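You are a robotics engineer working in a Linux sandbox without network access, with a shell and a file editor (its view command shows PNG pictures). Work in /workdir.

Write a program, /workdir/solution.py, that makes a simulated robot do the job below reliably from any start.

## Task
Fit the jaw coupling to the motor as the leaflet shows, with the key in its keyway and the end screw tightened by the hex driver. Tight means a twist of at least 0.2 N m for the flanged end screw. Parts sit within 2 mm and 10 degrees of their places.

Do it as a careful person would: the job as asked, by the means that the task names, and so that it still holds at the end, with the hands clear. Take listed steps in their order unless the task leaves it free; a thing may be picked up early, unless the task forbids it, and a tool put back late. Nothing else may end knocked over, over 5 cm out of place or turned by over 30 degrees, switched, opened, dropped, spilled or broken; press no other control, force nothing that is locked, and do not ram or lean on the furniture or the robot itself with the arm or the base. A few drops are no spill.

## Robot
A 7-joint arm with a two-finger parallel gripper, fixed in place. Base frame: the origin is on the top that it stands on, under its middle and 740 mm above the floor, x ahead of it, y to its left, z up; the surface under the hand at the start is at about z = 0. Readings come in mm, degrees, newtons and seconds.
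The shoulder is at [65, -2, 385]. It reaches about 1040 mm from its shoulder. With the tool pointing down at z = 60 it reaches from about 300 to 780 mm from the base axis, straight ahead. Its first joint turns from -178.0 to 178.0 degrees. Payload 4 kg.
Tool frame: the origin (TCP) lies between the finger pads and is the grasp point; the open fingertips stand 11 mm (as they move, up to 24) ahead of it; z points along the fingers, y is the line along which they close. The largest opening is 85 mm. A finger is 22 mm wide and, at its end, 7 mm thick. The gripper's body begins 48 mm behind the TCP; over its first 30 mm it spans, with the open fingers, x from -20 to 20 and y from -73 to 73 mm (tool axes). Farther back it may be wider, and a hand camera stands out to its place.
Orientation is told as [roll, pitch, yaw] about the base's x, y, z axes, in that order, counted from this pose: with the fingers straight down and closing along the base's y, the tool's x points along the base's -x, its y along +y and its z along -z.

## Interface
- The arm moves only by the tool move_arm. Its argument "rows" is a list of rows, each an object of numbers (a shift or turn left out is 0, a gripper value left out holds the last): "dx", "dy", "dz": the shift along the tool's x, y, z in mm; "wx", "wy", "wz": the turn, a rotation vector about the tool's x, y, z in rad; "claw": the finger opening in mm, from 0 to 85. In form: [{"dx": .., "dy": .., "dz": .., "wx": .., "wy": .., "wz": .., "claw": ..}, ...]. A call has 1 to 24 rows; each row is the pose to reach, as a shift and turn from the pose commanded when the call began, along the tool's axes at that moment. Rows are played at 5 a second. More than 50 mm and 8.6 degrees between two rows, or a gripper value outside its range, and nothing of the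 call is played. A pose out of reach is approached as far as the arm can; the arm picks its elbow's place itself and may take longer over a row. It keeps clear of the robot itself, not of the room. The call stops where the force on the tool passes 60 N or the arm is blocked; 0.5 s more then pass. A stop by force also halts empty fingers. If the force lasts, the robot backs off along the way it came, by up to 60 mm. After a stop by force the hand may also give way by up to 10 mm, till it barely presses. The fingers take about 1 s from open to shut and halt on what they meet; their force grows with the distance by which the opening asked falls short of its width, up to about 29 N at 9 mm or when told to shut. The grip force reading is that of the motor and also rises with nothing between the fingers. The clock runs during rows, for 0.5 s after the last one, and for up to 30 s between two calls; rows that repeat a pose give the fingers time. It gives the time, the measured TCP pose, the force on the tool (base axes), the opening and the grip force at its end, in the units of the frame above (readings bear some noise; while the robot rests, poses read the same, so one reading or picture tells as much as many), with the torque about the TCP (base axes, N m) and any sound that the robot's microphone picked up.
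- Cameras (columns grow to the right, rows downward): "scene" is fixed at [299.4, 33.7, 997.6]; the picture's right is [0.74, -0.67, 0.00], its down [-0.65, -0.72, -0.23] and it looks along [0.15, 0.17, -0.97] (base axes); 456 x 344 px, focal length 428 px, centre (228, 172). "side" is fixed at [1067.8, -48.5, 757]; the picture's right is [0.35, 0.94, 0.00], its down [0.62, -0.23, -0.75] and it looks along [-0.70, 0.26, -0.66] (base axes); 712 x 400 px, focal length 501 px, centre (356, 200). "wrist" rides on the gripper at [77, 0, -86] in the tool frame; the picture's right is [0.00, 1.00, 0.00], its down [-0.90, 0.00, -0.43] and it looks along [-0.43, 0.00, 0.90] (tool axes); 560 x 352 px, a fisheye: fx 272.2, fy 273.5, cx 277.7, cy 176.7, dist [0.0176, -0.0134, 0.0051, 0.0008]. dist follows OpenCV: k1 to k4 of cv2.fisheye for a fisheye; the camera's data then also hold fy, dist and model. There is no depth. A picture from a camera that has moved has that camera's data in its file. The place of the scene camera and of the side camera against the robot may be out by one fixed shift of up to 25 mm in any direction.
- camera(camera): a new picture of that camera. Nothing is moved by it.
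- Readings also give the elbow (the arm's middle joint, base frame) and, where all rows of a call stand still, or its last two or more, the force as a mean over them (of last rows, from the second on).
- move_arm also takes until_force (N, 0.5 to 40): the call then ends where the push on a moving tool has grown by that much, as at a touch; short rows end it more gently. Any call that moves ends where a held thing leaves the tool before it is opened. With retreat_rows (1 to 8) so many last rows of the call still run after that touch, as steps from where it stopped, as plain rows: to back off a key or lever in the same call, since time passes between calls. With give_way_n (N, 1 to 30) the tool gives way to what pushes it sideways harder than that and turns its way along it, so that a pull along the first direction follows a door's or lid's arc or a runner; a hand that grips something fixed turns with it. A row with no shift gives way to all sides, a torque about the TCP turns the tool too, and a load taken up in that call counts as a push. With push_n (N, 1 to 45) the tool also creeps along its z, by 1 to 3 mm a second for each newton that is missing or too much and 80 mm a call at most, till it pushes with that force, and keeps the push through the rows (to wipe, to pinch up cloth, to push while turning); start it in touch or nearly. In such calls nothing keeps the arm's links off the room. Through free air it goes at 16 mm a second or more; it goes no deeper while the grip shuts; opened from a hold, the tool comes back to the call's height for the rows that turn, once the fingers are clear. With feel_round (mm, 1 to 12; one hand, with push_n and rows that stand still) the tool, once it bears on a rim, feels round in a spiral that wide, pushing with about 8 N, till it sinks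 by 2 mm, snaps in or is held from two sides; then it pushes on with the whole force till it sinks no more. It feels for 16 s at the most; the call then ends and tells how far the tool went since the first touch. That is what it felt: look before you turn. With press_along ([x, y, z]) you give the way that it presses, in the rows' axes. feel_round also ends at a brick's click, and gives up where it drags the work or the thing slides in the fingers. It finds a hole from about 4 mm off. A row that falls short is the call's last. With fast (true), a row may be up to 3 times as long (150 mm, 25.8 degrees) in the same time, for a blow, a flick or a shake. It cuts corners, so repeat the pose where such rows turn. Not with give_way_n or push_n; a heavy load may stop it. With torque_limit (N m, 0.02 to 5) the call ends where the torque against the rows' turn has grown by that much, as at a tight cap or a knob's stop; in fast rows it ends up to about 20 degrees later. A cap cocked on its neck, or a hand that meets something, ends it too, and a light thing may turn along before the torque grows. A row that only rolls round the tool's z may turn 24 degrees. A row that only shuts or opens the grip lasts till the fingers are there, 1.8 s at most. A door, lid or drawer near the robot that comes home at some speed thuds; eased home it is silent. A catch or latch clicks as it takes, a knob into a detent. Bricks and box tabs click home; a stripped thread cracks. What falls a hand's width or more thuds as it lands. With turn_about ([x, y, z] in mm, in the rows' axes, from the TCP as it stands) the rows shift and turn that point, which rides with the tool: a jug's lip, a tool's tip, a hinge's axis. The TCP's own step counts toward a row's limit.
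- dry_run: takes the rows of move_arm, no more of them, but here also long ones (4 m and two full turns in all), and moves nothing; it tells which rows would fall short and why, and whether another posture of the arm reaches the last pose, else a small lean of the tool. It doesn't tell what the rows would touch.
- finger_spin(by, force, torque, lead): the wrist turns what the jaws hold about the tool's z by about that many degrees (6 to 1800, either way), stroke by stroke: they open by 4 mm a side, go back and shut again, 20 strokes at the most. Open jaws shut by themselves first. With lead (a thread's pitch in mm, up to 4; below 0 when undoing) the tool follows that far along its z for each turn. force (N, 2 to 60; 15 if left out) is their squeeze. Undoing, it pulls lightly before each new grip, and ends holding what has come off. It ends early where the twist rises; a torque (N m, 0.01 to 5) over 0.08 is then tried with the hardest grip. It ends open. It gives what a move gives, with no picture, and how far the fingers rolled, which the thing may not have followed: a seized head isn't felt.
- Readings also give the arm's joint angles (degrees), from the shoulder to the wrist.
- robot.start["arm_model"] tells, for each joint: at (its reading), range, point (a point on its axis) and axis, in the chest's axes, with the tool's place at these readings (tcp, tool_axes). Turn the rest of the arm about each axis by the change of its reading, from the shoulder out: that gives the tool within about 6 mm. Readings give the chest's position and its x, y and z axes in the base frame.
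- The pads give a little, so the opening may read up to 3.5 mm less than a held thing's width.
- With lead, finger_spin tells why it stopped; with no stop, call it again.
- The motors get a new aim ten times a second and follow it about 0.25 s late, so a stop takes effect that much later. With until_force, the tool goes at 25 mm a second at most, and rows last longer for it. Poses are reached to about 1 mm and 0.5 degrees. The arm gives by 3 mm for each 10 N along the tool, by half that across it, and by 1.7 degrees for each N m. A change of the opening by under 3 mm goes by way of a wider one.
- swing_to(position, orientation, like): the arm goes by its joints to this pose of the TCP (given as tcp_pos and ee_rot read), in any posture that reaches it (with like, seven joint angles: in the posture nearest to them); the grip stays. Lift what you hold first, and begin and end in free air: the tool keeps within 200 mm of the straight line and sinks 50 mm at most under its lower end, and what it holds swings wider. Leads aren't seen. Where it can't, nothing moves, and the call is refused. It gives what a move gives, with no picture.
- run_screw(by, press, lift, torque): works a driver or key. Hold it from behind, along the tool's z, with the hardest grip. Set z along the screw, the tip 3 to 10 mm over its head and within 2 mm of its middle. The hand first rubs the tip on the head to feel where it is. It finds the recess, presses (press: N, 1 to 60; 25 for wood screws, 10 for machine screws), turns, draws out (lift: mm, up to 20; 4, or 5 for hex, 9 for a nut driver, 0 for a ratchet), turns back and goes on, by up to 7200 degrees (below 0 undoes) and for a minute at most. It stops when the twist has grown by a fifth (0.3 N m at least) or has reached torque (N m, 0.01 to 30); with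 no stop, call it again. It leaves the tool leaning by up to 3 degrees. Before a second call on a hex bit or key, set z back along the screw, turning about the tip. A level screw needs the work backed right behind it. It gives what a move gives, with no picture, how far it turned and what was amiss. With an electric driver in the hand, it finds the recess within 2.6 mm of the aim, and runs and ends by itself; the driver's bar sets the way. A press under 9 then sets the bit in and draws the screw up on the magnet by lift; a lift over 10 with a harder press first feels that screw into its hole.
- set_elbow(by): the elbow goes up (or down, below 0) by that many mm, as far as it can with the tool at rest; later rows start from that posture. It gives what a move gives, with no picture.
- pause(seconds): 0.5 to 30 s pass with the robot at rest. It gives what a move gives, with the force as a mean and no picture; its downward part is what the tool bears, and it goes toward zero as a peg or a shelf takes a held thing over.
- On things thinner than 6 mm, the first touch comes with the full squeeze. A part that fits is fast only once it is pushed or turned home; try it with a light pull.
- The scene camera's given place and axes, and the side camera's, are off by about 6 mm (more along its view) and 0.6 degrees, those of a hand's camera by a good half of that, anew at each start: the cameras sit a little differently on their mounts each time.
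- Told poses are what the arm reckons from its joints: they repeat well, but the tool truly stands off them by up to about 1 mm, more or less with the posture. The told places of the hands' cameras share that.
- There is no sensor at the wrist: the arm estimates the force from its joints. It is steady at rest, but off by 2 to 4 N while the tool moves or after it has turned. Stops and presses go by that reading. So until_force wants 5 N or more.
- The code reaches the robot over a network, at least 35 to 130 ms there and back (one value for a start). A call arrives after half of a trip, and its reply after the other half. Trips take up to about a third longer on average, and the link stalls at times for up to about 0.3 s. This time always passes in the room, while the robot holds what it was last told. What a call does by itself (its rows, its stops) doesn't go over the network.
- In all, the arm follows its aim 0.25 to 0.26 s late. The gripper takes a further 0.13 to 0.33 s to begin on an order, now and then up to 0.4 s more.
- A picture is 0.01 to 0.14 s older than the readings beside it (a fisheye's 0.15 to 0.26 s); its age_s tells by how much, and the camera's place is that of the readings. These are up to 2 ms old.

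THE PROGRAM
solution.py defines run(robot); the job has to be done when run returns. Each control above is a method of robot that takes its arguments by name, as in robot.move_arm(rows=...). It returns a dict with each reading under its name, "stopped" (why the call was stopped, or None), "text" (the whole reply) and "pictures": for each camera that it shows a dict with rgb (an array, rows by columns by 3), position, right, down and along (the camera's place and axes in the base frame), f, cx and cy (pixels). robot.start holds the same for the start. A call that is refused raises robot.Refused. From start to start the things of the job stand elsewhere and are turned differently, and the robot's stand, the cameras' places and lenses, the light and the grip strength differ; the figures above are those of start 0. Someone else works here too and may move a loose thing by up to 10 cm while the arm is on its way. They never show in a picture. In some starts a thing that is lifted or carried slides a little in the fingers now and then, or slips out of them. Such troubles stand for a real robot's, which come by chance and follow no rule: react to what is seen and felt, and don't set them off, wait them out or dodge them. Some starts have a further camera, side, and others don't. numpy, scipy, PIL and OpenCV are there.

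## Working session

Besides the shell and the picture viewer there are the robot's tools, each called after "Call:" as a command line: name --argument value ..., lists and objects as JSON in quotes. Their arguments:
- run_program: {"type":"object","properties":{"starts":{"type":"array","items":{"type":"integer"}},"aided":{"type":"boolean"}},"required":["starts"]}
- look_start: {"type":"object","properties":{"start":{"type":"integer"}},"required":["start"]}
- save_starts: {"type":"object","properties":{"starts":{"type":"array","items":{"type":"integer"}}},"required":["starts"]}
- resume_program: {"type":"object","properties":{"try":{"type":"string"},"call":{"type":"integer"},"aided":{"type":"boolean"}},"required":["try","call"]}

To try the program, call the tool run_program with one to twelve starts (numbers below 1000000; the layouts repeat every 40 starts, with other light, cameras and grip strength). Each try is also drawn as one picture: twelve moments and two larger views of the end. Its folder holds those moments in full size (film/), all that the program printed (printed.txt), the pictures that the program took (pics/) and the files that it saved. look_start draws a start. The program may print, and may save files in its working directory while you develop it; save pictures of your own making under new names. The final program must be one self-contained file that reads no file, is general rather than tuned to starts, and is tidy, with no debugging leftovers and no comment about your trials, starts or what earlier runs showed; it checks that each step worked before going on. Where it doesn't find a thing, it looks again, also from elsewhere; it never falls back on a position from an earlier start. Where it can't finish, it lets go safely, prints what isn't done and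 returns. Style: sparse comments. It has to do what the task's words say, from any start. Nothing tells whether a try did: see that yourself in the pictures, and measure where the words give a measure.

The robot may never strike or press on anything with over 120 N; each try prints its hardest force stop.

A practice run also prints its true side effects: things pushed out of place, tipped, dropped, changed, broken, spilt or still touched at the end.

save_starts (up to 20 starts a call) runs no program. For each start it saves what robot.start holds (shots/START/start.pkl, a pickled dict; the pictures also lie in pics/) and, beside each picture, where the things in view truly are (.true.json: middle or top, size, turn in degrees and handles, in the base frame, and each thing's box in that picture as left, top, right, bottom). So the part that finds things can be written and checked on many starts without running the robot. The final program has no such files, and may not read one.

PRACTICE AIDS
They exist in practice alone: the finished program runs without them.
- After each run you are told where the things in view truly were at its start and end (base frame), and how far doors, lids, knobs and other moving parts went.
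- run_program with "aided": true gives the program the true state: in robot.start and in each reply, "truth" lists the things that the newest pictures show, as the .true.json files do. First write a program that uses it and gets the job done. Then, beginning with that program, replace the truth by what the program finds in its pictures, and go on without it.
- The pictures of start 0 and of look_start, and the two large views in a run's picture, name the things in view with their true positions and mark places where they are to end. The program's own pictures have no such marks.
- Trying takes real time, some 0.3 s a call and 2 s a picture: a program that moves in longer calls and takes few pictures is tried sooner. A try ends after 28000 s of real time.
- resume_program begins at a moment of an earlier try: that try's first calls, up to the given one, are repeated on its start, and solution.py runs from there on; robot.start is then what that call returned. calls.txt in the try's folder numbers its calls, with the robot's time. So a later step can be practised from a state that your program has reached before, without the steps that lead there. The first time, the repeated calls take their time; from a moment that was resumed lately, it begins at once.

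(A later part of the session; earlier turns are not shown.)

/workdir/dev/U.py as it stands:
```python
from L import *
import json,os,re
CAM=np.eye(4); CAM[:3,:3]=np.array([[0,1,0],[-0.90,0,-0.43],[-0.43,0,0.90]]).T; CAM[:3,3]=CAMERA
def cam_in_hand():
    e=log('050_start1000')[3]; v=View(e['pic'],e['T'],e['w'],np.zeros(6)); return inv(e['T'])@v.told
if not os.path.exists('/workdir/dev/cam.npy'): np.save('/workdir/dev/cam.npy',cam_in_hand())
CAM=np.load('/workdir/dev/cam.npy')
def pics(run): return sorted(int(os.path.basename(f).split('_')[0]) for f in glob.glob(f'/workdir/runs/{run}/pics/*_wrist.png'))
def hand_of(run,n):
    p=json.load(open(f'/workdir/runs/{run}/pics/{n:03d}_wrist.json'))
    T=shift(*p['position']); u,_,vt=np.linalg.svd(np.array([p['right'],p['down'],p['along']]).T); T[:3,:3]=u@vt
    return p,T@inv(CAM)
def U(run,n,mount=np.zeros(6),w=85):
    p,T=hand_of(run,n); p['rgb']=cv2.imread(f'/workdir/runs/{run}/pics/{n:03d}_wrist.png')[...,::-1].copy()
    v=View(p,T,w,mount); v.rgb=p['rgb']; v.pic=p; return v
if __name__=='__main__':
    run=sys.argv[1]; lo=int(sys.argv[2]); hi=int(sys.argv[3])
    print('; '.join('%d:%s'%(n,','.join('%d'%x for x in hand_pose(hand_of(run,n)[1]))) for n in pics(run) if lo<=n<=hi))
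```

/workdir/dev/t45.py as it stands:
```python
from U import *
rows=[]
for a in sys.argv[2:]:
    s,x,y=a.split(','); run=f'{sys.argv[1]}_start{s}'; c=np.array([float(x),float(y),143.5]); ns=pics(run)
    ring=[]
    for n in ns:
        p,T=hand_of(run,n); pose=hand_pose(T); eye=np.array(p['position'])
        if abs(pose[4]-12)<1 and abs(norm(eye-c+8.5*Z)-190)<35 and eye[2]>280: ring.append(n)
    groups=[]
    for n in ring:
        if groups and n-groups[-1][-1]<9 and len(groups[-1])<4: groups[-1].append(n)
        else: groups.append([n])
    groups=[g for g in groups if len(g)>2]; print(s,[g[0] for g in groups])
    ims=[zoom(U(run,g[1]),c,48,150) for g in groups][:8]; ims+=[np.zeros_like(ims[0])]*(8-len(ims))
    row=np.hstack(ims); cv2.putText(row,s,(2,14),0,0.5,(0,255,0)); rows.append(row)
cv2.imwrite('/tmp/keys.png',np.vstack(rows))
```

View /tmp/keys.png

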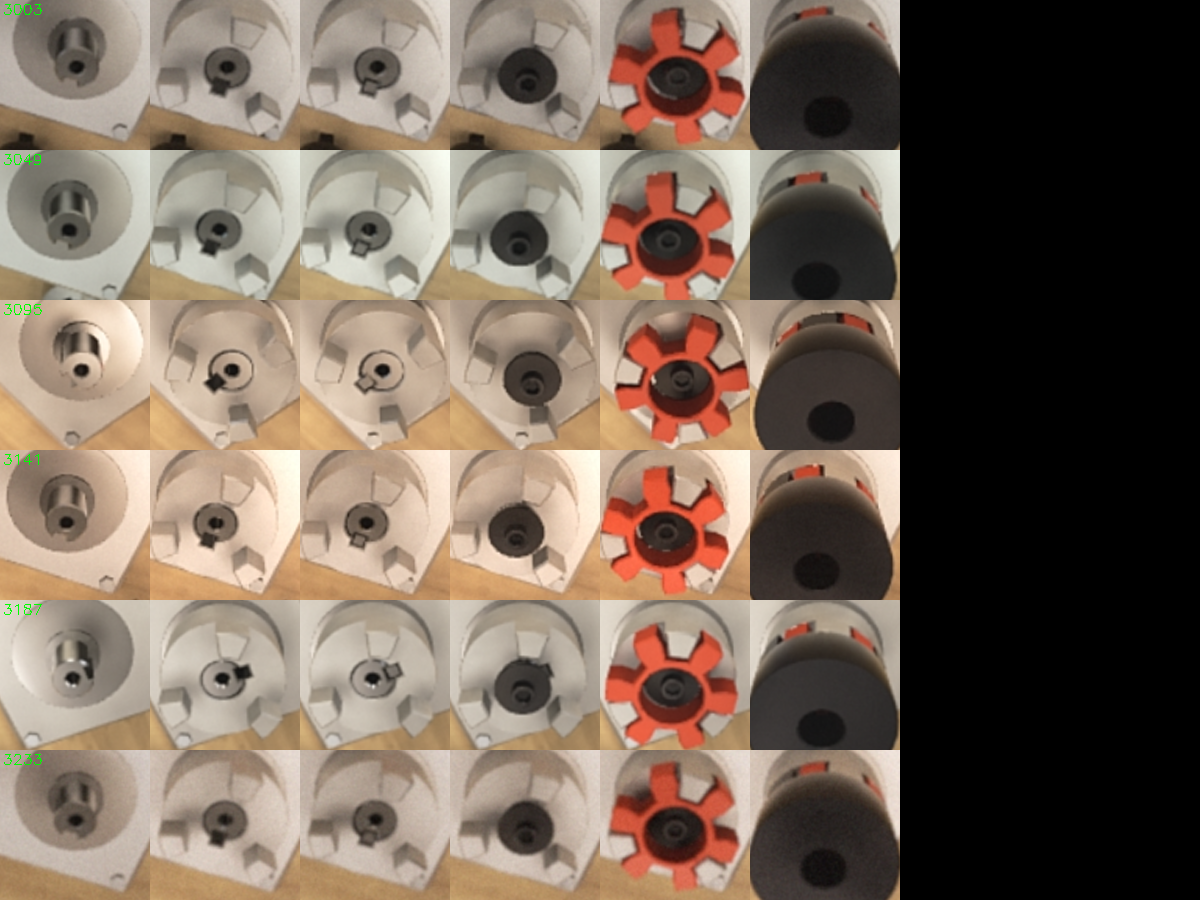

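Call:
run_program --starts '[3280,3326,3372,3418,3464,3510]' --aided false

```text
start 3280: the program ran to its end; ended at 1401 s after 1100 calls; force stops 0; side effects: none; picture: runs/062_start3280/film.png
truly, at the start (base frame, mm): motor hub middle [679.0, 181.0, 20.0], turned -7.0 degrees; shaft key middle [606.0, 124.0, 12.0], turned -127.0 degrees; coupling spider middle [467.0, 309.0, 8.0], turned -19.0 degrees; pump hub middle [264.0, 246.0, 20.0], turned -143.0 degrees; flanged end screw middle [749.0, 365.0, 11.0], turned -80.0 degrees; leaflet middle [440.0, 540.0, 133.0], turned -5.0 degrees
truly, at the end (base frame, mm): motor hub middle [550.0, 210.0, 139.0], turned -2.0 degrees; shaft key middle [550.0, 201.0, 131.0], turned -93.0 degrees; coupling spider middle [550.0, 210.0, 152.0], turned 180.0 degrees; pump hub middle [550.0, 210.0, 165.0], turned -119.0 degrees; flanged end screw middle [550.0, 210.0, 141.0], turned -167.0 degrees; hex driver middle [863.0, 218.0, 71.0], turned 24.0 degrees; parts block middle [810.0, 232.0, 17.0], turned -14.0 degrees; leaflet middle [440.0, 540.0, 133.0], turned -5.0 degrees
Trouble: the motor hub slipped out of the fingers.
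Trouble: the spider slipped out of the fingers.
The coupling is fitted and the end screw is tight.

start 3326: the program ran to its end; ended at 853 s after 648 calls; force stops 0; side effects: none; picture: runs/062_start3326/film.png
truly, at the start (base frame, mm): motor hub middle [650.0, 153.0, 20.0], turned -20.0 degrees; shaft key middle [369.0, 177.0, 12.0], turned -119.0 degrees; coupling spider middle [394.0, 226.0, 8.0], turned -140.0 degrees; pump hub middle [544.0, 406.0, 20.0], turned 100.0 degrees; flanged end screw middle [462.0, 152.0, 11.0], turned -168.0 degrees; hex driver middle [314.0, 37.0, 71.0], turned -149.0 degrees; lid middle [495.0, -396.0, 153.0], turned -120.0 degrees; leaflet middle [794.0, 28.0, 133.0], turned -129.0 degrees; parts block middle [361.0, 66.0, 17.0], turned -149.0 degrees; penetrating oil can middle [495.0, -396.0, 81.0], turned -120.0 degrees
truly, at the end (base frame, mm): motor hub middle [537.0, 240.0, 139.0], turned -136.0 degrees; shaft key middle [531.0, 247.0, 131.0], turned -136.0 degrees; coupling spider middle [538.0, 240.0, 152.0], turned 165.0 degrees; pump hub middle [538.0, 241.0, 165.0], turned 105.0 degrees; flanged end screw middle [537.0, 240.0, 141.0], turned -44.0 degrees; hex driver middle [314.0, 38.0, 71.0], turned -73.0 degrees; leaflet middle [794.0, 28.0, 133.0], turned -129.0 degrees; parts block middle [361.0, 66.0, 17.0], turned -149.0 degrees
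The coupling is fitted and the end screw is tight.

start 3372: the program ran to its end; ended at 1089 s after 821 calls; force stops 0; side effects: none; picture: runs/062_start3372/film.png
truly, at the start (base frame, mm): motor hub middle [377.0, 265.0, 20.0], turned 72.0 degrees; coupling spider middle [695.0, 282.0, 8.0], turned 141.0 degrees; pump hub middle [569.0, 485.0, 20.0], turned 137.0 degrees; flanged end screw middle [347.0, 91.0, 11.0], turned 145.0 degrees; hex driver middle [500.0, 9.0, 71.0], turned -124.0 degrees; parts block middle [531.0, 55.0, 17.0], turned -124.0 degrees; leaflet middle [804.0, 5.0, 133.0], turned -121.0 degrees
truly, at the end (base frame, mm): motor hub middle [537.0, 240.0, 139.0], turned -135.0 degrees; coupling spider middle [538.0, 240.0, 152.0], turned 106.0 degrees; pump hub middle [538.0, 241.0, 165.0], turned 106.0 degrees; flanged end screw middle [537.0, 240.0, 141.0], turned -128.0 degrees; hex driver middle [499.0, 8.0, 71.0], turned -105.0 degrees; parts block middle [532.0, 55.0, 17.0], turned -124.0 degrees; leaflet middle [804.0, 5.0, 133.0], turned -121.0 degrees
Trouble: the end screw slipped out of the fingers.
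The coupling is fitted and the end screw is tight.

start 3418: the program ran to its end; ended at 1200 s after 938 calls; force stops 0; side effects: none; picture: runs/062_start3418/film.png
truly, at the start (base frame, mm): motor hub middle [367.0, 240.0, 20.0], turned -62.0 degrees; shaft key middle [684.0, 335.0, 12.0], turned -75.0 degrees; coupling spider middle [413.0, 13.0, 8.0], turned 127.0 degrees; pump hub middle [501.0, 399.0, 20.0], turned -87.0 degrees; flanged end screw middle [687.0, 417.0, 11.0], turned -117.0 degrees; leaflet middle [234.0, 418.0, 133.0], turned 42.0 degrees
truly, at the end (base frame, mm): motor hub middle [524.0, 254.0, 139.0], turned 45.0 degrees; shaft key middle [530.0, 248.0, 131.0], turned -45.0 degrees; coupling spider middle [524.0, 255.0, 152.0], turned 106.0 degrees; pump hub middle [524.0, 255.0, 165.0], turned -74.0 degrees; flanged end screw middle [523.0, 255.0, 141.0], turned -135.0 degrees; hex driver middle [716.0, 477.0, 71.0], turned 139.0 degrees; parts block middle [675.0, 441.0, 17.0], turned 41.0 degrees; leaflet middle [234.0, 418.0, 133.0], turned 42.0 degrees
Trouble: the key slipped out of the fingers.
Trouble: the pump hub slipped out of the fingers.
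The coupling is fitted and the end screw is tight.

start 3464: the program ran to its end; ended at 897 s after 652 calls; force stops 0; side effects: none; picture: runs/062_start3464/film.png
truly, at the start (base frame, mm): motor hub middle [434.0, 277.0, 20.0], turned 153.0 degrees; shaft key middle [317.0, 166.0, 12.0], turned 1.0 degrees; coupling spider middle [662.0, 231.0, 8.0], turned -55.0 degrees; pump hub middle [615.0, 37.0, 20.0], turned -180.0 degrees; flanged end screw middle [504.0, -101.0, 11.0], turned -3.0 degrees; hex driver middle [277.0, -64.0, 71.0], turned -101.0 degrees
truly, at the end (base frame, mm): motor hub middle [466.0, 99.0, 139.0], turned -136.0 degrees; shaft key middle [460.0, 106.0, 131.0], turned -44.0 degrees; coupling spider middle [467.0, 99.0, 152.0], turned -75.0 degrees; pump hub middle [467.0, 100.0, 165.0], turned -135.0 degrees; flanged end screw middle [467.0, 99.0, 141.0], turned -10.0 degrees; hex driver middle [278.0, -63.0, 71.0], turned 3.0 degrees; parts block middle [288.0, -10.0, 17.0], turned -101.0 degrees; leaflet middle [616.0, -223.0, 133.0], turned -126.0 degrees
The coupling is fitted and the end screw is tight.

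start 3510: the program ran to its end; ended at 901 s after 652 calls; force stops 0; side effects: none; picture: runs/062_start3510/film.png
truly, at the start (base frame, mm): motor hub middle [390.0, -10.0, 20.0], turned -73.0 degrees; shaft key middle [698.0, -137.0, 12.0], turned -36.0 degrees; coupling spider middle [474.0, -190.0, 8.0], turned 21.0 degrees; pump hub middle [380.0, 123.0, 20.0], turned 77.0 degrees; flanged end screw middle [712.0, -26.0, 11.0], turned -173.0 degrees; hex driver middle [802.0, 111.0, 71.0], turned -18.0 degrees
truly, at the end (base frame, mm): motor hub middle [550.0, 10.0, 139.0], turned 0.0 degrees; shaft key middle [550.0, 1.0, 131.0], turned 0.0 degrees; coupling spider middle [551.0, 10.0, 152.0], turned 60.0 degrees; pump hub middle [551.0, 9.0, 165.0], turned 1.0 degrees; flanged end screw middle [550.0, 10.0, 141.0], turned 174.0 degrees; hex driver middle [802.0, 111.0, 71.0], turned -31.0 degrees; parts block middle [749.0, 128.0, 17.0], turned -18.0 degrees; leaflet middle [609.0, 355.0, 133.0], turned -13.0 degrees
The coupling is fitted and the end screw is tight.
```

```bash
cd /workdir/dev; python3 t45.py 062 3280,550,210 3326,537,240 3372,537,240 3418,524,254 3464,466,99 3510,550,10; for s in 3280 3326 3372 3418 3464 3510; do echo == $s; tail -5 ../runs/062_start$s/printed.txt; done
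```

```text
3280 [111, 212, 299, 464, 1094, 1147]
3326 [110, 169, 226, 283, 633, 685]
3372 [111, 173, 229, 453, 808, 863]
3418 [110, 171, 300, 388, 889, 928, 981]
3464 [112, 175, 229, 284, 636, 692]
3510 [112, 175, 232, 288, 638, 692]
== 3280
Trouble: the motor hub slipped out of the fingers.
Trouble: the spider slipped out of the fingers.
The coupling is fitted and the end screw is tight.
== 3326
The coupling is fitted and the end screw is tight.
== 3372
Trouble: the end screw slipped out of the fingers.
The coupling is fitted and the end screw is tight.
== 3418
Trouble: the key slipped out of the fingers.
Trouble: the pump hub slipped out of the fingers.
The coupling is fitted and the end screw is tight.
== 3464
The coupling is fitted and the end screw is tight.
== 3510
The coupling is fitted and the end screw is tight.
```

View /tmp/keys.png

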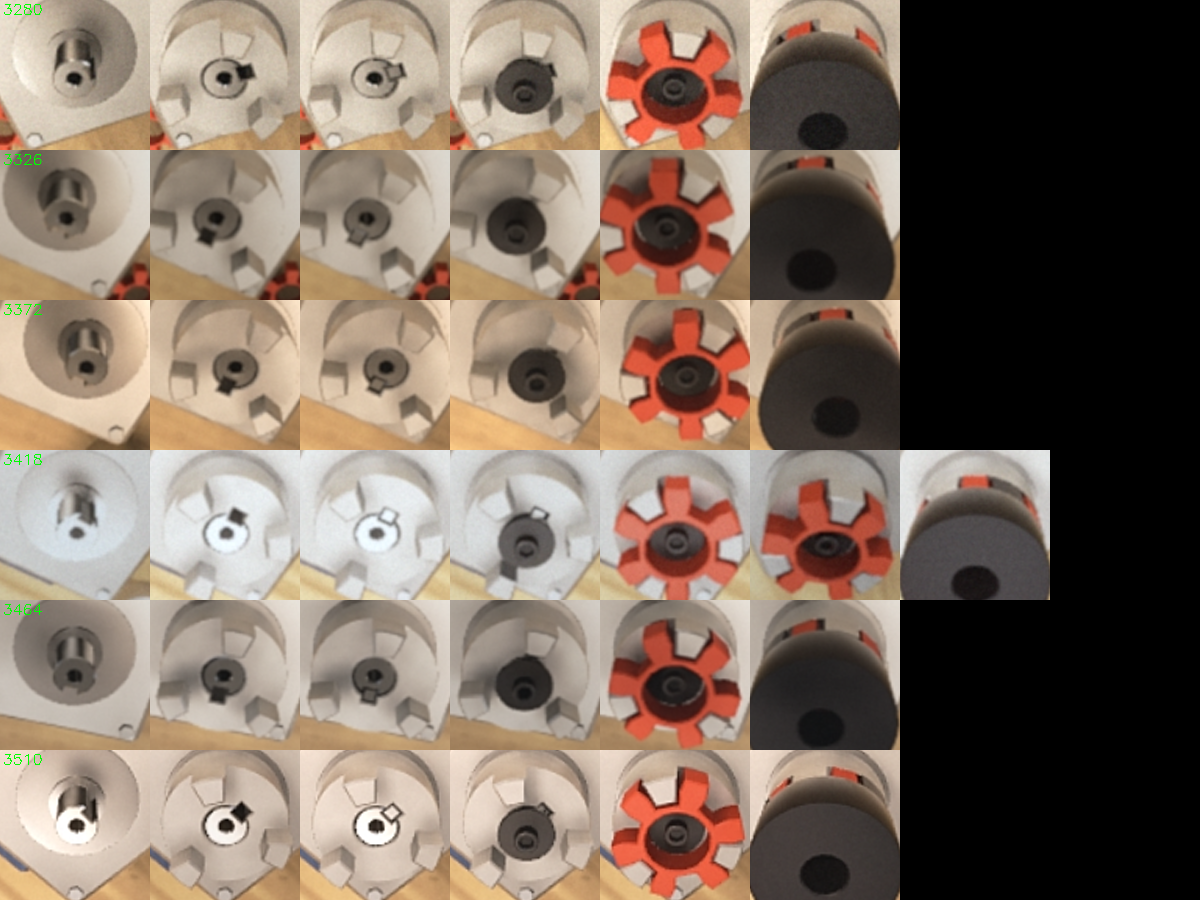

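View /workdir/runs/062_start3280/film.png

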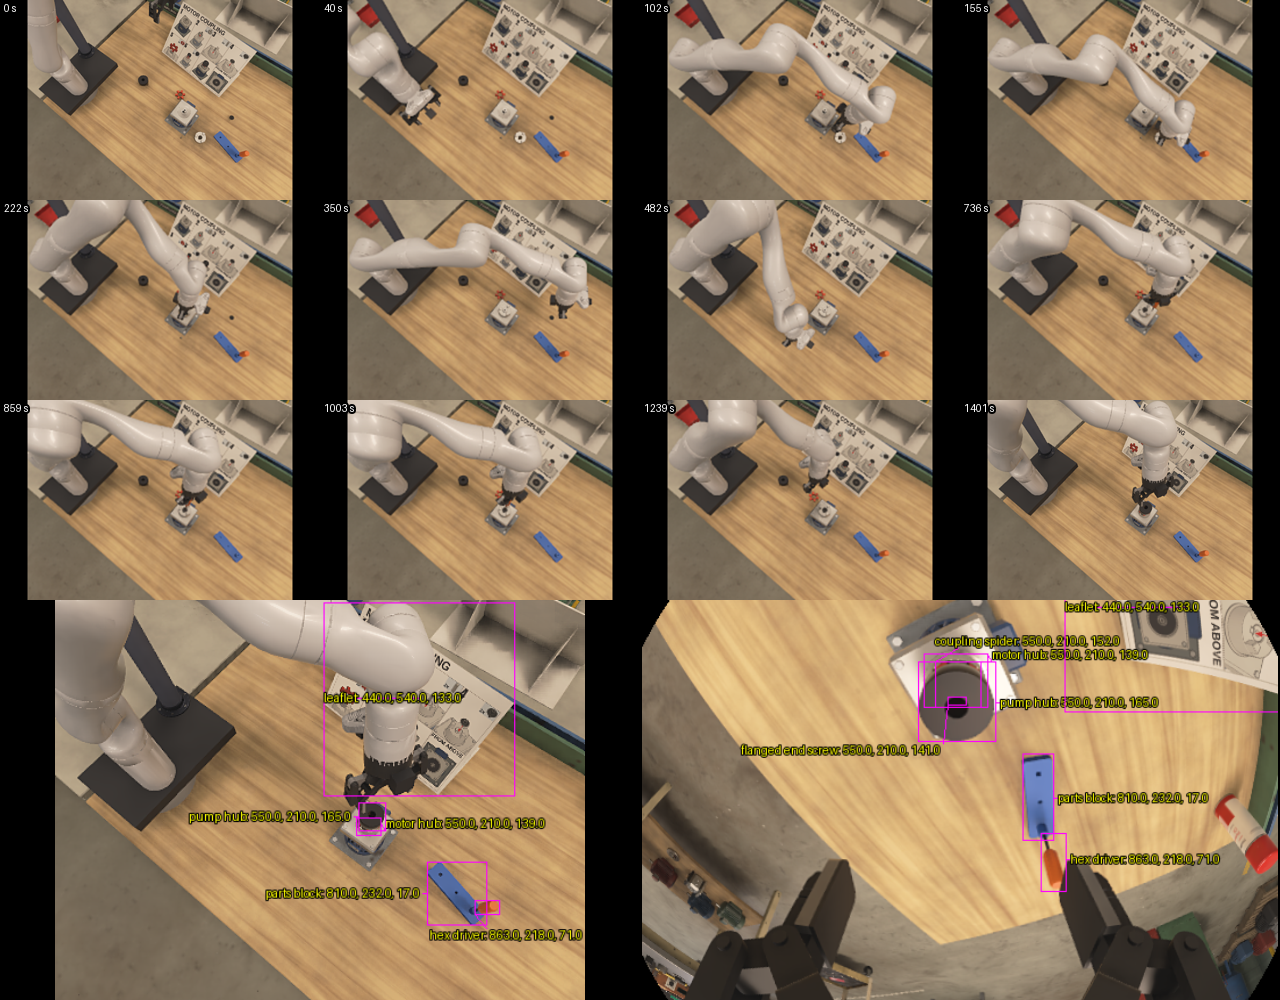

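```bash
cd /workdir; sed -n 1,620p solution.py
```

```text
"""Fits a jaw coupling to a motor: hub, key, end screw, spider, pump hub. Units: mm, degrees, N."""
from copy import copy
from dataclasses import dataclass
from functools import cached_property, lru_cache, partial
from itertools import islice, product
from typing import Callable

import cv2
import numpy as np
from scipy.ndimage import median_filter, uniform_filter
from scipy.optimize import least_squares
from scipy.spatial import ConvexHull
from scipy.spatial.distance import cdist
from scipy.spatial.transform import Rotation

X, Y, Z = np.eye(3)
inv = np.linalg.inv
norm = np.linalg.norm


class Trouble(Exception):
    """A step did not work."""


class Slip(Trouble):
    """What the hand held has left it."""


# ---------------------------------------------------------------- geometry

def wrap(angle, period=360):
    return (angle + period / 2) % period - period / 2


def heading(v):
    return np.degrees(np.arctan2(v[1], v[0]))


def radial(angle):
    a = np.radians(angle)
    return np.stack([np.cos(a), np.sin(a), 0 * a], -1)


def shift(x=0.0, y=0.0, z=0.0):
    T = np.eye(4)
    T[:3, 3] = x, y, z
    return T


def turn(axis, angle):
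    T = np.eye(4)
    T[:3, :3] = cv2.Rodrigues(np.asarray(axis, float) * np.radians(angle))[0]
    return T


def upright(x, y, z=0.0, yaw=0.0):
    return shift(x, y, z) @ turn(Z, yaw)


def nudge(x):
    return shift(*x[:3]) @ turn(x[3:6], 1)


def apply(T, points):
    return np.asarray(points, float) @ T[:3, :3].T + T[:3, 3]


def angle_between(a, b):
    return np.degrees(np.arccos(np.clip(a @ b / (norm(a) * norm(b)), -1, 1)))


def turned(A, B):
    return np.degrees(Rotation.from_matrix(A[:3, :3].T @ B[:3, :3]).magnitude())


def hand_frame(pose):
    """pose is x, y, z, yaw, tilt. The fingers close level; a positive tilt lowers the camera's side."""
    return upright(*pose[:4]) @ turn(Y, 180 - pose[4])


def hand_pose(T):
    yaw = heading(T[:3, 1]) - 90
    return np.r_[T[:3, 3], yaw, np.degrees(np.arctan2(T[:3, 2] @ radial(yaw), -T[2, 2]))]


def fingertip(width):
    """How far the fingertips stand ahead of the TCP."""
    return np.sqrt(57.15 ** 2 - (width / 2 - 5) ** 2) - 32.1


# ---------------------------------------------------------------- shapes

def box(x0, x1, y0, y1):
    return np.array([(x1, y1), (x0, y1), (x0, y0), (x1, y0)], float)


def square(half):
    return box(-half, half, -half, half)


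def polygon(radius, corners, start=0.0):
    return radius * radial(start + np.arange(corners) * 360 / corners)[:, :2]


def rotated(outline, angle):
    return np.asarray(outline, float) @ turn(Z, angle)[:2, :2].T


def at_height(outline, z):
    return np.c_[outline, np.full(len(outline), z)]


class Shape:
    """Convex pieces for hiding and for clearance, and the edges that show in a picture."""

    def __init__(self, spacing):
        self.spacing, self.skin = spacing, 0.3
        self.hulls, self.pieces, self.rounds = [], [], []
        self.points, self.edges = np.zeros((0, 3)), np.zeros((0, 6))

    def _along(self, a, b):
        a, b = np.array(a, float), np.array(b, float)
        n = int(norm(b - a) / self.spacing) + 1
        return np.c_[a + (b - a) * (np.arange(n)[:, None] + 1) / (n + 1), np.tile((b - a) / norm(b - a), (n, 1))]

    def edge(self, *corners):
        self.edges = np.vstack([self.edges] + [self._along(a, b) for a, b in zip(corners, corners[1:])])

    def rim(self, outline, z):
        self.edge(*at_height(np.vstack([outline, outline[:1]]), z))

    def circle(self, radius, z, start=0, end=360):
        n = int(np.radians(end - start) * max(radius / self.spacing, 1.6)) + 1
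        angles = start + (end - start) * (np.arange(n) + 0.5) / n
        self.edges = np.vstack([self.edges, np.c_[radius * radial(angles) + z * Z, radial(angles + 90)]])

    def solid(self, bottom, top):
        corners = np.vstack([bottom, top])
        self.hulls.append(np.unique(ConvexHull(corners).equations.round(4), axis=0))
        pairs = [*zip(bottom, top), *zip(corners, np.vstack([np.roll(bottom, 1, 0), np.roll(top, 1, 0)]))]
        self.pieces.append(np.vstack([corners] + [self._along(a, b)[:, :3] for a, b in pairs]))
        self.points = np.vstack(self.pieces)

    def prism(self, outline, low, high, show=''):
        """show names the edges that count in a picture: t(op), b(ottom), s(ides)."""
        self.solid(at_height(outline, low), at_height(outline, high))
        for z in [high] * ('t' in show) + [low] * ('b' in show):
            self.rim(outline, z)
        for x, y in outline if 's' in show else ():
            self.edge((x, y, low), (x, y, high))

    def disc(self, radius, low, high, show=''):
        self.prism(polygon(radius, 16), low, high)
        for z in [high] * ('t' in show) + [low] * ('b' in show):
            self.circle(radius, z)
        if 's' in show:
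            self.rounds.append((radius, low, high))

    def taper(self, radius, z, end_radius, end):
        self.solid(at_height(polygon(radius, 16), z), at_height(polygon(end_radius, 16), end))
        self.circle(end_radius, end)

    @property
    def middle(self):
        return Z * self.points[:, 2].max() / 2

    def distance(self, points):
        return np.min([(points @ h[:, :3].T + h[:, 3]).max(1) for h in self.hulls], axis=0)

    def hides(self, points, eye):
        hidden = np.zeros(len(points), bool)
        for h in self.hulls:
            here = points @ h[:, :3].T + h[:, 3] + self.skin
            slope = h[:, :3] @ eye + h[:, 3] + self.skin - here + 1e-9
            crossing = -here / slope
            hidden |= np.where(slope < 0, crossing, 0).max(1).clip(0) < np.where(slope > 0, crossing, 1).min(1).clip(None, 1)
        return hidden

    def seen_from(self, eye):
        edges = [self.edges]
        for radius, low, high in self.rounds:
            if norm(eye[:2]) > radius + 1:
                half = np.degrees(np.arccos(radius / norm(eye[:2])))
                for foot in radius * radial(heading(eye) + np.array([-half, half])):
                    edges.append(self._along(foot + low * Z, foot + high * Z))
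        edges = np.vstack(edges)
        return edges[~self.hides(edges[:, :3], eye)]


def clearance(shape, T, others):
    """The least distance, up to 30, between the shape at T and the others."""
    points, gap = apply(T, shape.points), 30.0
    for other, place in others:
        local = apply(inv(place), points)
        local = local[((local > other.points.min(0) - 45) & (local < other.points.max(0) + 45)).all(1)]
        if len(local):
            gap = min(gap, other.distance(local).min(), shape.distance(apply(inv(T) @ place, other.points)).min())
    return gap


@lru_cache(maxsize=None)
def hand_shape(width):
    s = Shape(9)
    pad, tip = width / 2, fingertip(width)
    for side in (1, -1):
        def slab(half, *outline):
            s.solid(*([(x, side * y, z) for y, z in outline] for x in (-half, half)))

        slab(11, (pad, tip), (pad + 7, tip), (pad + 7, tip - 38), (pad, tip - 38))
        slab(11, (pad + 7, tip - 6), (pad + 13, tip - 9), (pad + 14, tip - 38), (pad + 7, tip - 38))
        slab(20, (pad + 1, tip - 38), (pad + 27, tip - 36), (max(pad + 31, 60), tip - 55), (73 - (85 - width) * 0.1, -62),
             (73 - (85 - width) * 0.1, -100), (6, -100), (6, -72))
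    s.disc(45, -140, -75)
    s.disc(48, -350, -135)
    s.prism(box(40, 108, -17, 17), -125, -76)
    s.prism(box(35, 80, -47, 47), -190, -140)
    return s


# ---------------------------------------------------------------- the things, each upright on z = 0

SHAFT_TOP, FOOT_TOP = 143.5, 8.0


def motor_shape():
    """The keyway faces -y, away from the terminal box."""
    s = Shape(4)
    s.prism(square(65.4), 0, 6, 't')
    s.solid(at_height(square(65.4), 6), at_height(square(64), FOOT_TOP))
    s.disc(50, 6, 96)
    s.prism(box(-25, 25, 44, 72), 36, 79)
    s.prism(square(48.2), 95, 112, 't')
    s.prism(square(44.25), 112, 116.1, 't')
    s.disc(30.2, 116, 116.9, 't')
    s.disc(9.5, 117, SHAFT_TOP)
    s.circle(9.5, SHAFT_TOP, -60, 240)
    s.circle(3.2, SHAFT_TOP)
    return s


def add_jaws(s, first, root, end):
    """Three jaws that reach from the height root to the height end."""
    for k in range(3):
        middle = first + 120 * k
        corners = np.vstack([27.5 * radial(middle + np.array([-14, 14])), 17 * radial(middle + np.array([14, -14]))])
        s.prism(corners[:, :2], min(root, end), max(root, end), 's')
        s.edge(*(corners[[1, 2, 3, 0]] + end * Z))
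        s.circle(27.3, end, middle - 13, middle + 13)
        s.circle(27.4, root, middle + 14, middle + 106)


def hub_shape():
    s = Shape(2)
    s.disc(27.5, 0, 25, 'bs')
    s.circle(9.8, 25, -65, 245)
    s.edge(*at_height([(3.6, -9.2), (3.6, -12.7), (-3.6, -12.7), (-3.6, -9.2)], 25))
    add_jaws(s, 90, 25, 39)
    return s


def pump_hub_shape():
    s = Shape(2)
    s.disc(27.5, 14, 39, 'ts')
    s.circle(8.5, 39)
    add_jaws(s, 30, 14, 0)
    return s


def spider_shape():
    s = Shape(2)
    s.disc(15.2, 0, 15)
    s.circle(12.7, 15)
    arm = [(14.8, -3.8), (20.5, -5.0), (26.2, -4.8), (26.2, 4.8), (20.5, 5.0), (14.8, 3.8)]
    for k in range(6):
        s.prism(rotated(arm, 60 * k), 0, 15)
        for z in (0, 15):
            s.edge(*at_height(rotated(arm, 60 * k), z))
    return s


def key_shape():
    """The sides mirror the bench, so the top counts threefold."""
    s = Shape(1.2)
    s.prism(square(3), 0, 24, 'tbs')
    for _ in range(2):
        s.rim(square(3), 24)
    return s


def screw_shape():
    s = Shape(1.5)
    s.disc(3, 0, 15, 'bs')
    s.disc(12, 15, 16.5, 't')
    s.disc(5, 16.5, 22.5, 'ts')
    s.circle(2.7, 22.5)
    return s


def driver_shape():
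    s = Shape(2)
    s.disc(2.7, 0, 68, 'bs')
    s.disc(11.95, 74, 129, 'tbs')
    s.taper(11.95, 74, 7.8, 68)
    s.taper(11.95, 129, 9.2, 134.3)
    return s


def stand_shape():
    s = Shape(3)
    s.prism(box(-135, 25, -22.5, 22.5), 0, 12, 't')
    s.disc(8.5, 12, 34, 'ts')
    return s


def leaflet_shape():
    """A card that leans back toward +y."""
    s = Shape(12)
    s.solid(*([(x, -100, 0), (x, 97, 0), (x, 45, 270)] for x in (-215, 215)))
    s.edge((-210, 48, 265), (-210, -96, 5), (210, -96, 5), (210, 48, 265))
    s.skin = 8
    return s


def plinth_shape():
    """The robot's own base plate and camera pole."""
    s = Shape(12)
    s.prism(box(-95, 118, -180, 220), 66, 100)
    s.prism(polygon(32, 8) + [-55, 190], 100, 700)
    s.prism(polygon(55, 8) + [60, 0], 100, 400)
    return s


MOTOR, LEAFLET, PLINTH, STAND = motor_shape(), leaflet_shape(), plinth_shape(), stand_shape()
HUB, KEY, SCREW, SPIDER, PUMP, DRIVER = hub_shape(), key_shape(), screw_shape(), spider_shape(), pump_hub_shape(), driver_shape()
DRIVER_TIP = Shape(0.5)
DRIVER_TIP.disc(2.6, 0, 10, 'bs')
ELBOW_ROOM = Shape(12)
ELBOW_ROOM.solid(at_height(polygon(55, 12), 0), at_height(polygon(115, 12), 100))

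# ---------------------------------------------------------------- pictures

class View:
    """One picture of the wrist camera, with the hand's pose and opening at that moment."""

    def __init__(self, picture, hand, width, mount):
        self.hand, self.width = hand, width
        axes = np.array([picture['right'], picture['down'], picture['along']], float).T
        u, _, vt = np.linalg.svd(axes)
        self.told = shift(*picture['position'])
        self.told[:3, :3] = u @ vt
        self.remount(mount)
        self.focal = np.array([picture['f'], picture.get('fy', picture['f'])])
        self.centre = np.array([picture['cx'], picture['cy']])
        self.dist = picture.get('dist') if picture.get('model') == 'fisheye' else None
        self.rgb = np.asarray(picture['rgb'])
        self.planes = self._smooth() @ np.float32([[0.33, 0.33, 0.33], [0, 1, -1], [0.8, -0.8, 0]]).T
        self.light = cv2.GaussianBlur(self.planes[..., 0], (0, 0), 2) + 40
        gx, gy = (cv2.Sobel(self.planes, -1, *d, scale=1 / 8) / self.light[..., None] for d in ((1, 0), (0, 1)))
        self.tensor = np.dstack([(gx * gx).sum(2), (gx * gy).sum(2), (gy * gy).sum(2)])
        self.clear = self._clear()

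    def remount(self, mount):
        self.camera = self.told @ nudge(mount)
        self.eye = self.camera[:3, 3]

    def project(self, points):
        q = (np.asarray(points, float) - self.eye) @ self.camera[:3, :3]
        r = np.hypot(q[..., 0], q[..., 1]) + 1e-9
        t = np.arctan2(r, q[..., 2])
        if self.dist is None:
            d = np.tan(np.minimum(t, 1.5))
        else:
            d = t * np.polyval([*self.dist[::-1], 1], np.minimum(t, 1.3) ** 2)
        return q[..., :2] * (d / r)[..., None] * self.focal + self.centre

    def _smooth(self):
        return cv2.GaussianBlur(self.rgb.astype(np.float32), (0, 0), 0.7)

    @cached_property
    def colours(self):
        """How much each pixel looks like each colour, judged against the wood of the bench, and like a speck."""
        rgb = self._smooth()
        around = cv2.medianBlur(rgb.round().astype(np.uint8), 17) + np.float32(12)
        red, green, blue = np.moveaxis(np.log(rgb + 12), 2, 0)
        warm, yellow = red - green, green - blue
        lit = (green > 4.3) & (warm > 0.05)
        count, bins = np.histogram(yellow[lit], 50, (0.2, 0.7))
        count = np.convolve(count, [1, 2, 3, 2, 1], 'same')
        level = bins[np.flatnonzero(count >= 0.4 * count.max())[-1]] - 0.02
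        wood = lit & (abs(yellow - level) < 0.05)
        if wood.sum() < 500:
            wood, level = lit, 0.36
        yellow = yellow - level
        warm, light = warm - np.median(warm[wood]), green - np.median(green[wood])

        def ramp(v, low, high):
            return np.clip((v - low) / (high - low), 0, 1).astype(np.float32)

        hot = ramp(warm, 0.18, 0.32)
        cold = ramp(-yellow, 0.42, 0.56)
        pale = ramp(-yellow, 0.07, 0.17)
        dark = ramp(-light, 0.55, 0.85) * (1 - hot) * (1 - cold)
        return {'red': hot * ramp(warm * 0.3 - yellow, 0.0, 0.15), 'orange': hot * ramp(yellow, 0.0, 0.15), 'blue': cold,
                'dark': dark, 'grey': pale * (1 - hot) * (1 - cold), 'wood': (1 - pale) * (1 - hot) * ramp(light, -1.1, -0.8),
                'speck': ramp(norm(np.log((rgb + 12) / around), axis=2), 0, 0.3)}

    def _clear(self):
        clear = np.zeros_like(self.light)
        cv2.circle(clear, tuple(map(int, self.centre)), int(self.focal[0]), 1, -1)
        clear[:3] = clear[-16:] = clear[:, :3] = clear[:, -3:] = 0
        return self.without(clear, [apply(self.hand, p) for p in hand_shape(round(self.width)).pieces[:6]])

    def without(self, mask, pieces):
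        mask = mask.copy()
        for points in pieces:
            points = points[(points - self.eye) @ self.camera[:3, 2] > 0]
            if len(points):
                cv2.fillPoly(mask, [cv2.convexHull(self.project(points).round().astype(np.int32))], 0)
        return cv2.erode(mask, np.ones((5, 5)))

    def shows(self, uv):
        """Whether these pixels lie in the picture and beside the gripper."""
        return self.sample(self.clear, uv) > 0.99

    @staticmethod
    def sample(image, uv):
        flat = uv.reshape(-1, 2).astype(np.float32)
        grid = np.resize(flat, (len(flat) // 1000 + 1, 1000, 2))
        out = cv2.remap(image, grid, None, cv2.INTER_LINEAR, borderMode=cv2.BORDER_REPLICATE)
        return out.reshape(-1, *image.shape[2:])[:len(flat)].reshape(*uv.shape[:-1], *image.shape[2:])

    def trace(self, edges, T):
        """Pixels and unit normals of edges, for one pose T or a stack of them."""
        R, t = np.swapaxes(T[..., :3, :3], -1, -2), T[..., None, :3, 3]
        uv = self.project(edges[:, :3] @ R + t)
        along = self.project((edges[:, :3] + 0.2 * edges[:, 3:]) @ R + t) - uv
        return uv, along[..., ::-1] * [-1, 1] / (norm(along, axis=-1, keepdims=True) + 1e-9)

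    def edges_of(self, shape, T, others=()):
        edges = shape.seen_from(apply(inv(T), self.eye))
        points = apply(T, edges[:, :3])
        ok = self.shows(self.project(points))
        for other, place in others:
            ok &= ~other.hides(apply(inv(place), points), apply(inv(place), self.eye))
        return edges[ok]

    def support(self, edges, T):
        """From 0 to 1 for each edge point: how clearly the picture has an edge there, running that way."""
        uv, n = self.trace(edges, T)
        return self.clarity(self.sample(self.tensor, uv), n)

    @staticmethod
    def clarity(tensor, n):
        xx, xy, yy = np.moveaxis(tensor, -1, 0)
        across = xx * n[..., 0] ** 2 + 2 * xy * n[..., 0] * n[..., 1] + yy * n[..., 1] ** 2
        clean = (2 * across - xx - yy).clip(0) ** 2 / (xx + yy + 1e-9)
        return clean / (clean + 0.022 ** 2)

    def match(self, edges, T, reach):
        """The picture's edge nearest to each edge point: its pixel, normal and weight."""
        uv, n = self.trace(edges, T)
        steps = np.arange(-reach - 1, reach + 1.1, 0.25)
        lines = uv[:, None] + steps[:, None] * n[:, None]
        profile = sum(self.sample(self.planes, lines + k * n[:, None, ::-1] * [1, -1]) for k in (-1, 0, 1)) / 3
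        slope = norm(profile[:, 4:] - profile[:, :-4], axis=2) / self.sample(self.light, uv)[:, None]
        middle, steps = slope[:, 2:-2], steps[4:-4]
        peak = (middle >= slope[:, 1:-3]) & (middle >= slope[:, 3:-1])
        value = peak * np.sqrt(middle) * np.exp(-0.5 * (steps / reach) ** 2)
        best, rows = value.argmax(1), np.arange(len(uv))
        left, top, right = (slope[rows, best + k] for k in (0, 2, 4))
        offset = steps[best] + (0.25 * (right - left) / (2 * top - left - right + 1e-6)).clip(-0.25, 0.25)
        return uv + offset[:, None] * n, n, (value[rows, best] > 0) * ((top - 0.012) / 0.04).clip(0, 1)

    def novelty(self, before, points):
        """From 0 to 1 for each pixel: how much it has changed since a view of those points from nearly the same place."""
        warp = np.linalg.lstsq(np.c_[before.project(points), np.ones(len(points))], self.project(points), rcond=None)[0]
        old, near = cv2.warpAffine(before.planes, warp.T, self.light.shape[::-1]), np.ones((3, 3))
        gain = median_filter((self.planes[::8, ::8, 0] + 1) / (old[::8, ::8, 0] + 1), 15)
        old *= cv2.resize(gain, old.shape[1::-1])[..., None]
        beyond = np.maximum(self.planes - cv2.dilate(old, near), cv2.erode(old, near) - self.planes).clip(0)
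        changed = ((norm(beyond, axis=2) / self.light - 0.03) / 0.06).clip(0, 1)
        return cv2.dilate(changed, np.ones((5, 5))) * self.clear

    def only(self, weights):
        """This view with its edges weighed pixel by pixel."""
        view = copy(self)
        view.tensor = self.tensor * np.float32(weights[..., None] ** 2)
        return view


def fit(shape, views, place, spread, reaches=(3, 2, 1.5, 1.2), others=()):
    """The parameters x, near zero by about spread, for which the shape at place(x, view) lies on the views' edges."""
    spread = np.array(spread, float)
    x = np.zeros(len(spread))
    for reach in reaches:
        seen = [(v, e, v.match(e, place(x, v), reach)) for v in views if len(e := v.edges_of(shape, place(x, v), others))]
        if not seen:
            break

        def misses(x):
            return np.concatenate([((v.project(apply(place(x, v), e[:, :3])) - m[0]) * m[1]).sum(1) for v, e, m in seen])

        r = misses(x)
        trust = np.concatenate([m[2] * 40 / max(m[2].sum(), 40) for _, _, m in seen])
        J = np.stack([misses(x + d) - r for d in np.eye(len(x)) * 0.01], 1) / 0.01
        for _ in range(4):
            w = trust / (1 + (r / (0.4 * reach)) ** 2) ** 2
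            step = np.linalg.solve(J.T @ (J * w[:, None]) + np.diag(spread ** -2), -J.T @ (w * r) - x / spread ** 2)
            x, r = x + step, r + J @ step
    return x


def agreement(shape, views, poses, others=()):
    """The mean support of the shape's edges, for each of a stack of poses that are all near the first."""
    total, count = np.zeros(len(poses)), 0
    for v in views:
        edges = v.edges_of(shape, poses[0], others)
        if len(edges):
            total, count = total + v.support(edges, poses).sum(1), count + len(edges)
    return total / max(count, 8)


def scan(shape, views, T, span, step, yaws=(0,), others=()):
    """The best of the poses on a level grid round T and at those turns about the vertical, with its agreement."""
    ticks = np.r_[0, np.arange(step, span + 1e-6, step), -np.arange(step, span + 1e-6, step)]
    best = (-1, T)
    for yaw in yaws:
        poses = np.tile(turn(Z, yaw) @ T, (len(ticks) ** 2, 1, 1))
        poses[:, :3, 3] = T[:3, 3] + [(x, y, 0) for x, y in product(ticks, ticks)]
        score = agreement(shape, views, poses, others)
        if score.max() > best[0]:
            best = score.max(), poses[score.argmax()]
    return best


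def slid(T, x, y, yaw=0.0, z=0.0):
    """T moved along the bench and turned about its own upright."""
    return upright(*(T[:3, 3] + [x, y, z]), yaw) @ shift(*-T[:3, 3]) @ T



# ---------------------------------------------------------------- finding things

class Plan:
    """A patch of the bench seen from above: what the views show on level planes over it, known things left out."""

    def __init__(self, views, centre, half, step, others=()):
        self.views, self.step = views, step
        ticks = np.arange(-half, half + step / 2, step)
        self.xy = np.stack(np.meshgrid(ticks, ticks), -1) + centre[:2]
        self.masks = [v.without(v.clear, [apply(T, p) for shape, T in others for p in shape.pieces]) for v in views]
        self.pixels = {}

    def mean(self, colour, z, kernel):
        """The mean of a colour under the kernel round each spot, over the views that show it."""
        if z not in self.pixels:
            points = np.dstack([self.xy, np.full(self.xy.shape[:2], z)])
            pixels = [v.project(points).astype(np.float32) for v in self.views]
            self.pixels[z] = [(uv, View.sample(mask, uv)) for mask, uv in zip(self.masks, pixels)]
        total = sum(View.sample(v.colours[colour], uv) * ok for v, (uv, ok) in zip(self.views, self.pixels[z]))
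        count = sum(ok for _, ok in self.pixels[z])
        kernel = (kernel / kernel.sum()).astype(np.float32)
        total, count = (cv2.filter2D(a, -1, kernel, borderType=cv2.BORDER_CONSTANT) for a in (total, count))
        return total.clip(0) / np.maximum(count, 0.2 * len(self.views) + 0.4)

    def offsets(self, reach):
        n = int(reach / self.step) + 1
        return np.mgrid[-n:n + 1, -n:n + 1][::-1].transpose(1, 2, 0) * self.step

    def ring(self, colour, z, inner, outer):
        r = norm(self.offsets(outer), axis=-1)
        return self.mean(colour, z, (r >= inner) & (r <= outer))

    def patch(self, colour, z, outline, yaw):
        local = rotated(self.offsets(norm(outline, axis=1).max()), -yaw)
        return self.mean(colour, z, ((local >= outline.min(0)) & (local <= outline.max(0))).all(-1))

    def peaks(self, score, apart, least, most=4):
        score, found = score.copy(), []
        while len(found) < most and score.max() > least:
            at = np.unravel_index(score.argmax(), score.shape)
            found.append((float(score[at]), self.xy[at]))
            score[norm(self.xy - self.xy[at], axis=-1) < apart] = 0
        return found


def motor_spots(views, centre):
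    plan = Plan(views, centre, 450, 5)
    score = plan.ring('grey', 116, 0, 44) * (1 - plan.ring('wood', 8, 0, 58)) * plan.ring('wood', 50, 105, 130) ** 2
    return plan.peaks(score, 80, 0.25)


def bare_spots(views, centre):
    plan = Plan(views, centre, 500, 10)
    return plan.xy[plan.ring('wood', 0, 0, 70) > 0.9]


def find_leaflet(views, centre, others):
    plan, best = Plan(views, centre, 600, 8, others), (0.3, None)
    for yaw in range(0, 360, 6):
        card = plan.patch('grey', 0, box(-205, 205, -90, -40), yaw) * plan.patch('grey', 100, box(-205, 205, -45, -20), yaw)
        beside = sum(plan.patch('wood', 0, box(x - 20, x + 20, -110, -60), yaw) for x in (-240, 240))
        score = card * plan.patch('wood', 0, box(-205, 205, -135, -103), yaw) * (beside + 0.5) / 2.5
        for value, xy in plan.peaks(score, 1, best[0], 1):
            best = value, upright(*xy, 0, yaw)
    if best[1] is None:
        return None
    T = scan(LEAFLET, views, best[1], 16, 2, (0, -1.5, 1.5, -3, 3, -4.5, 4.5), others)[1]
    return slid(T, *fit(LEAFLET, views, lambda x, v: slid(T, *x), [4, 4, 2], (5, 3, 2), others))


def find_stand(views, centre, others):
    plan, best = Plan(views, centre, 440, 4, others), (0.35, None)
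    for yaw in range(0, 360, 6):
        block = plan.patch('blue', 12, box(-133, 23, -20, 20), yaw) - plan.patch('blue', 12, box(-150, 40, -37, 37), yaw) / 2
        score = block * (1 + plan.ring('blue', 34, 0, 8) / 4 + plan.ring('orange', 110, 0, 10) / 2)
        for value, xy in plan.peaks(score, 1, best[0], 1):
            best = value, upright(*xy, 0, yaw)
    if best[1] is None:
        return None
```

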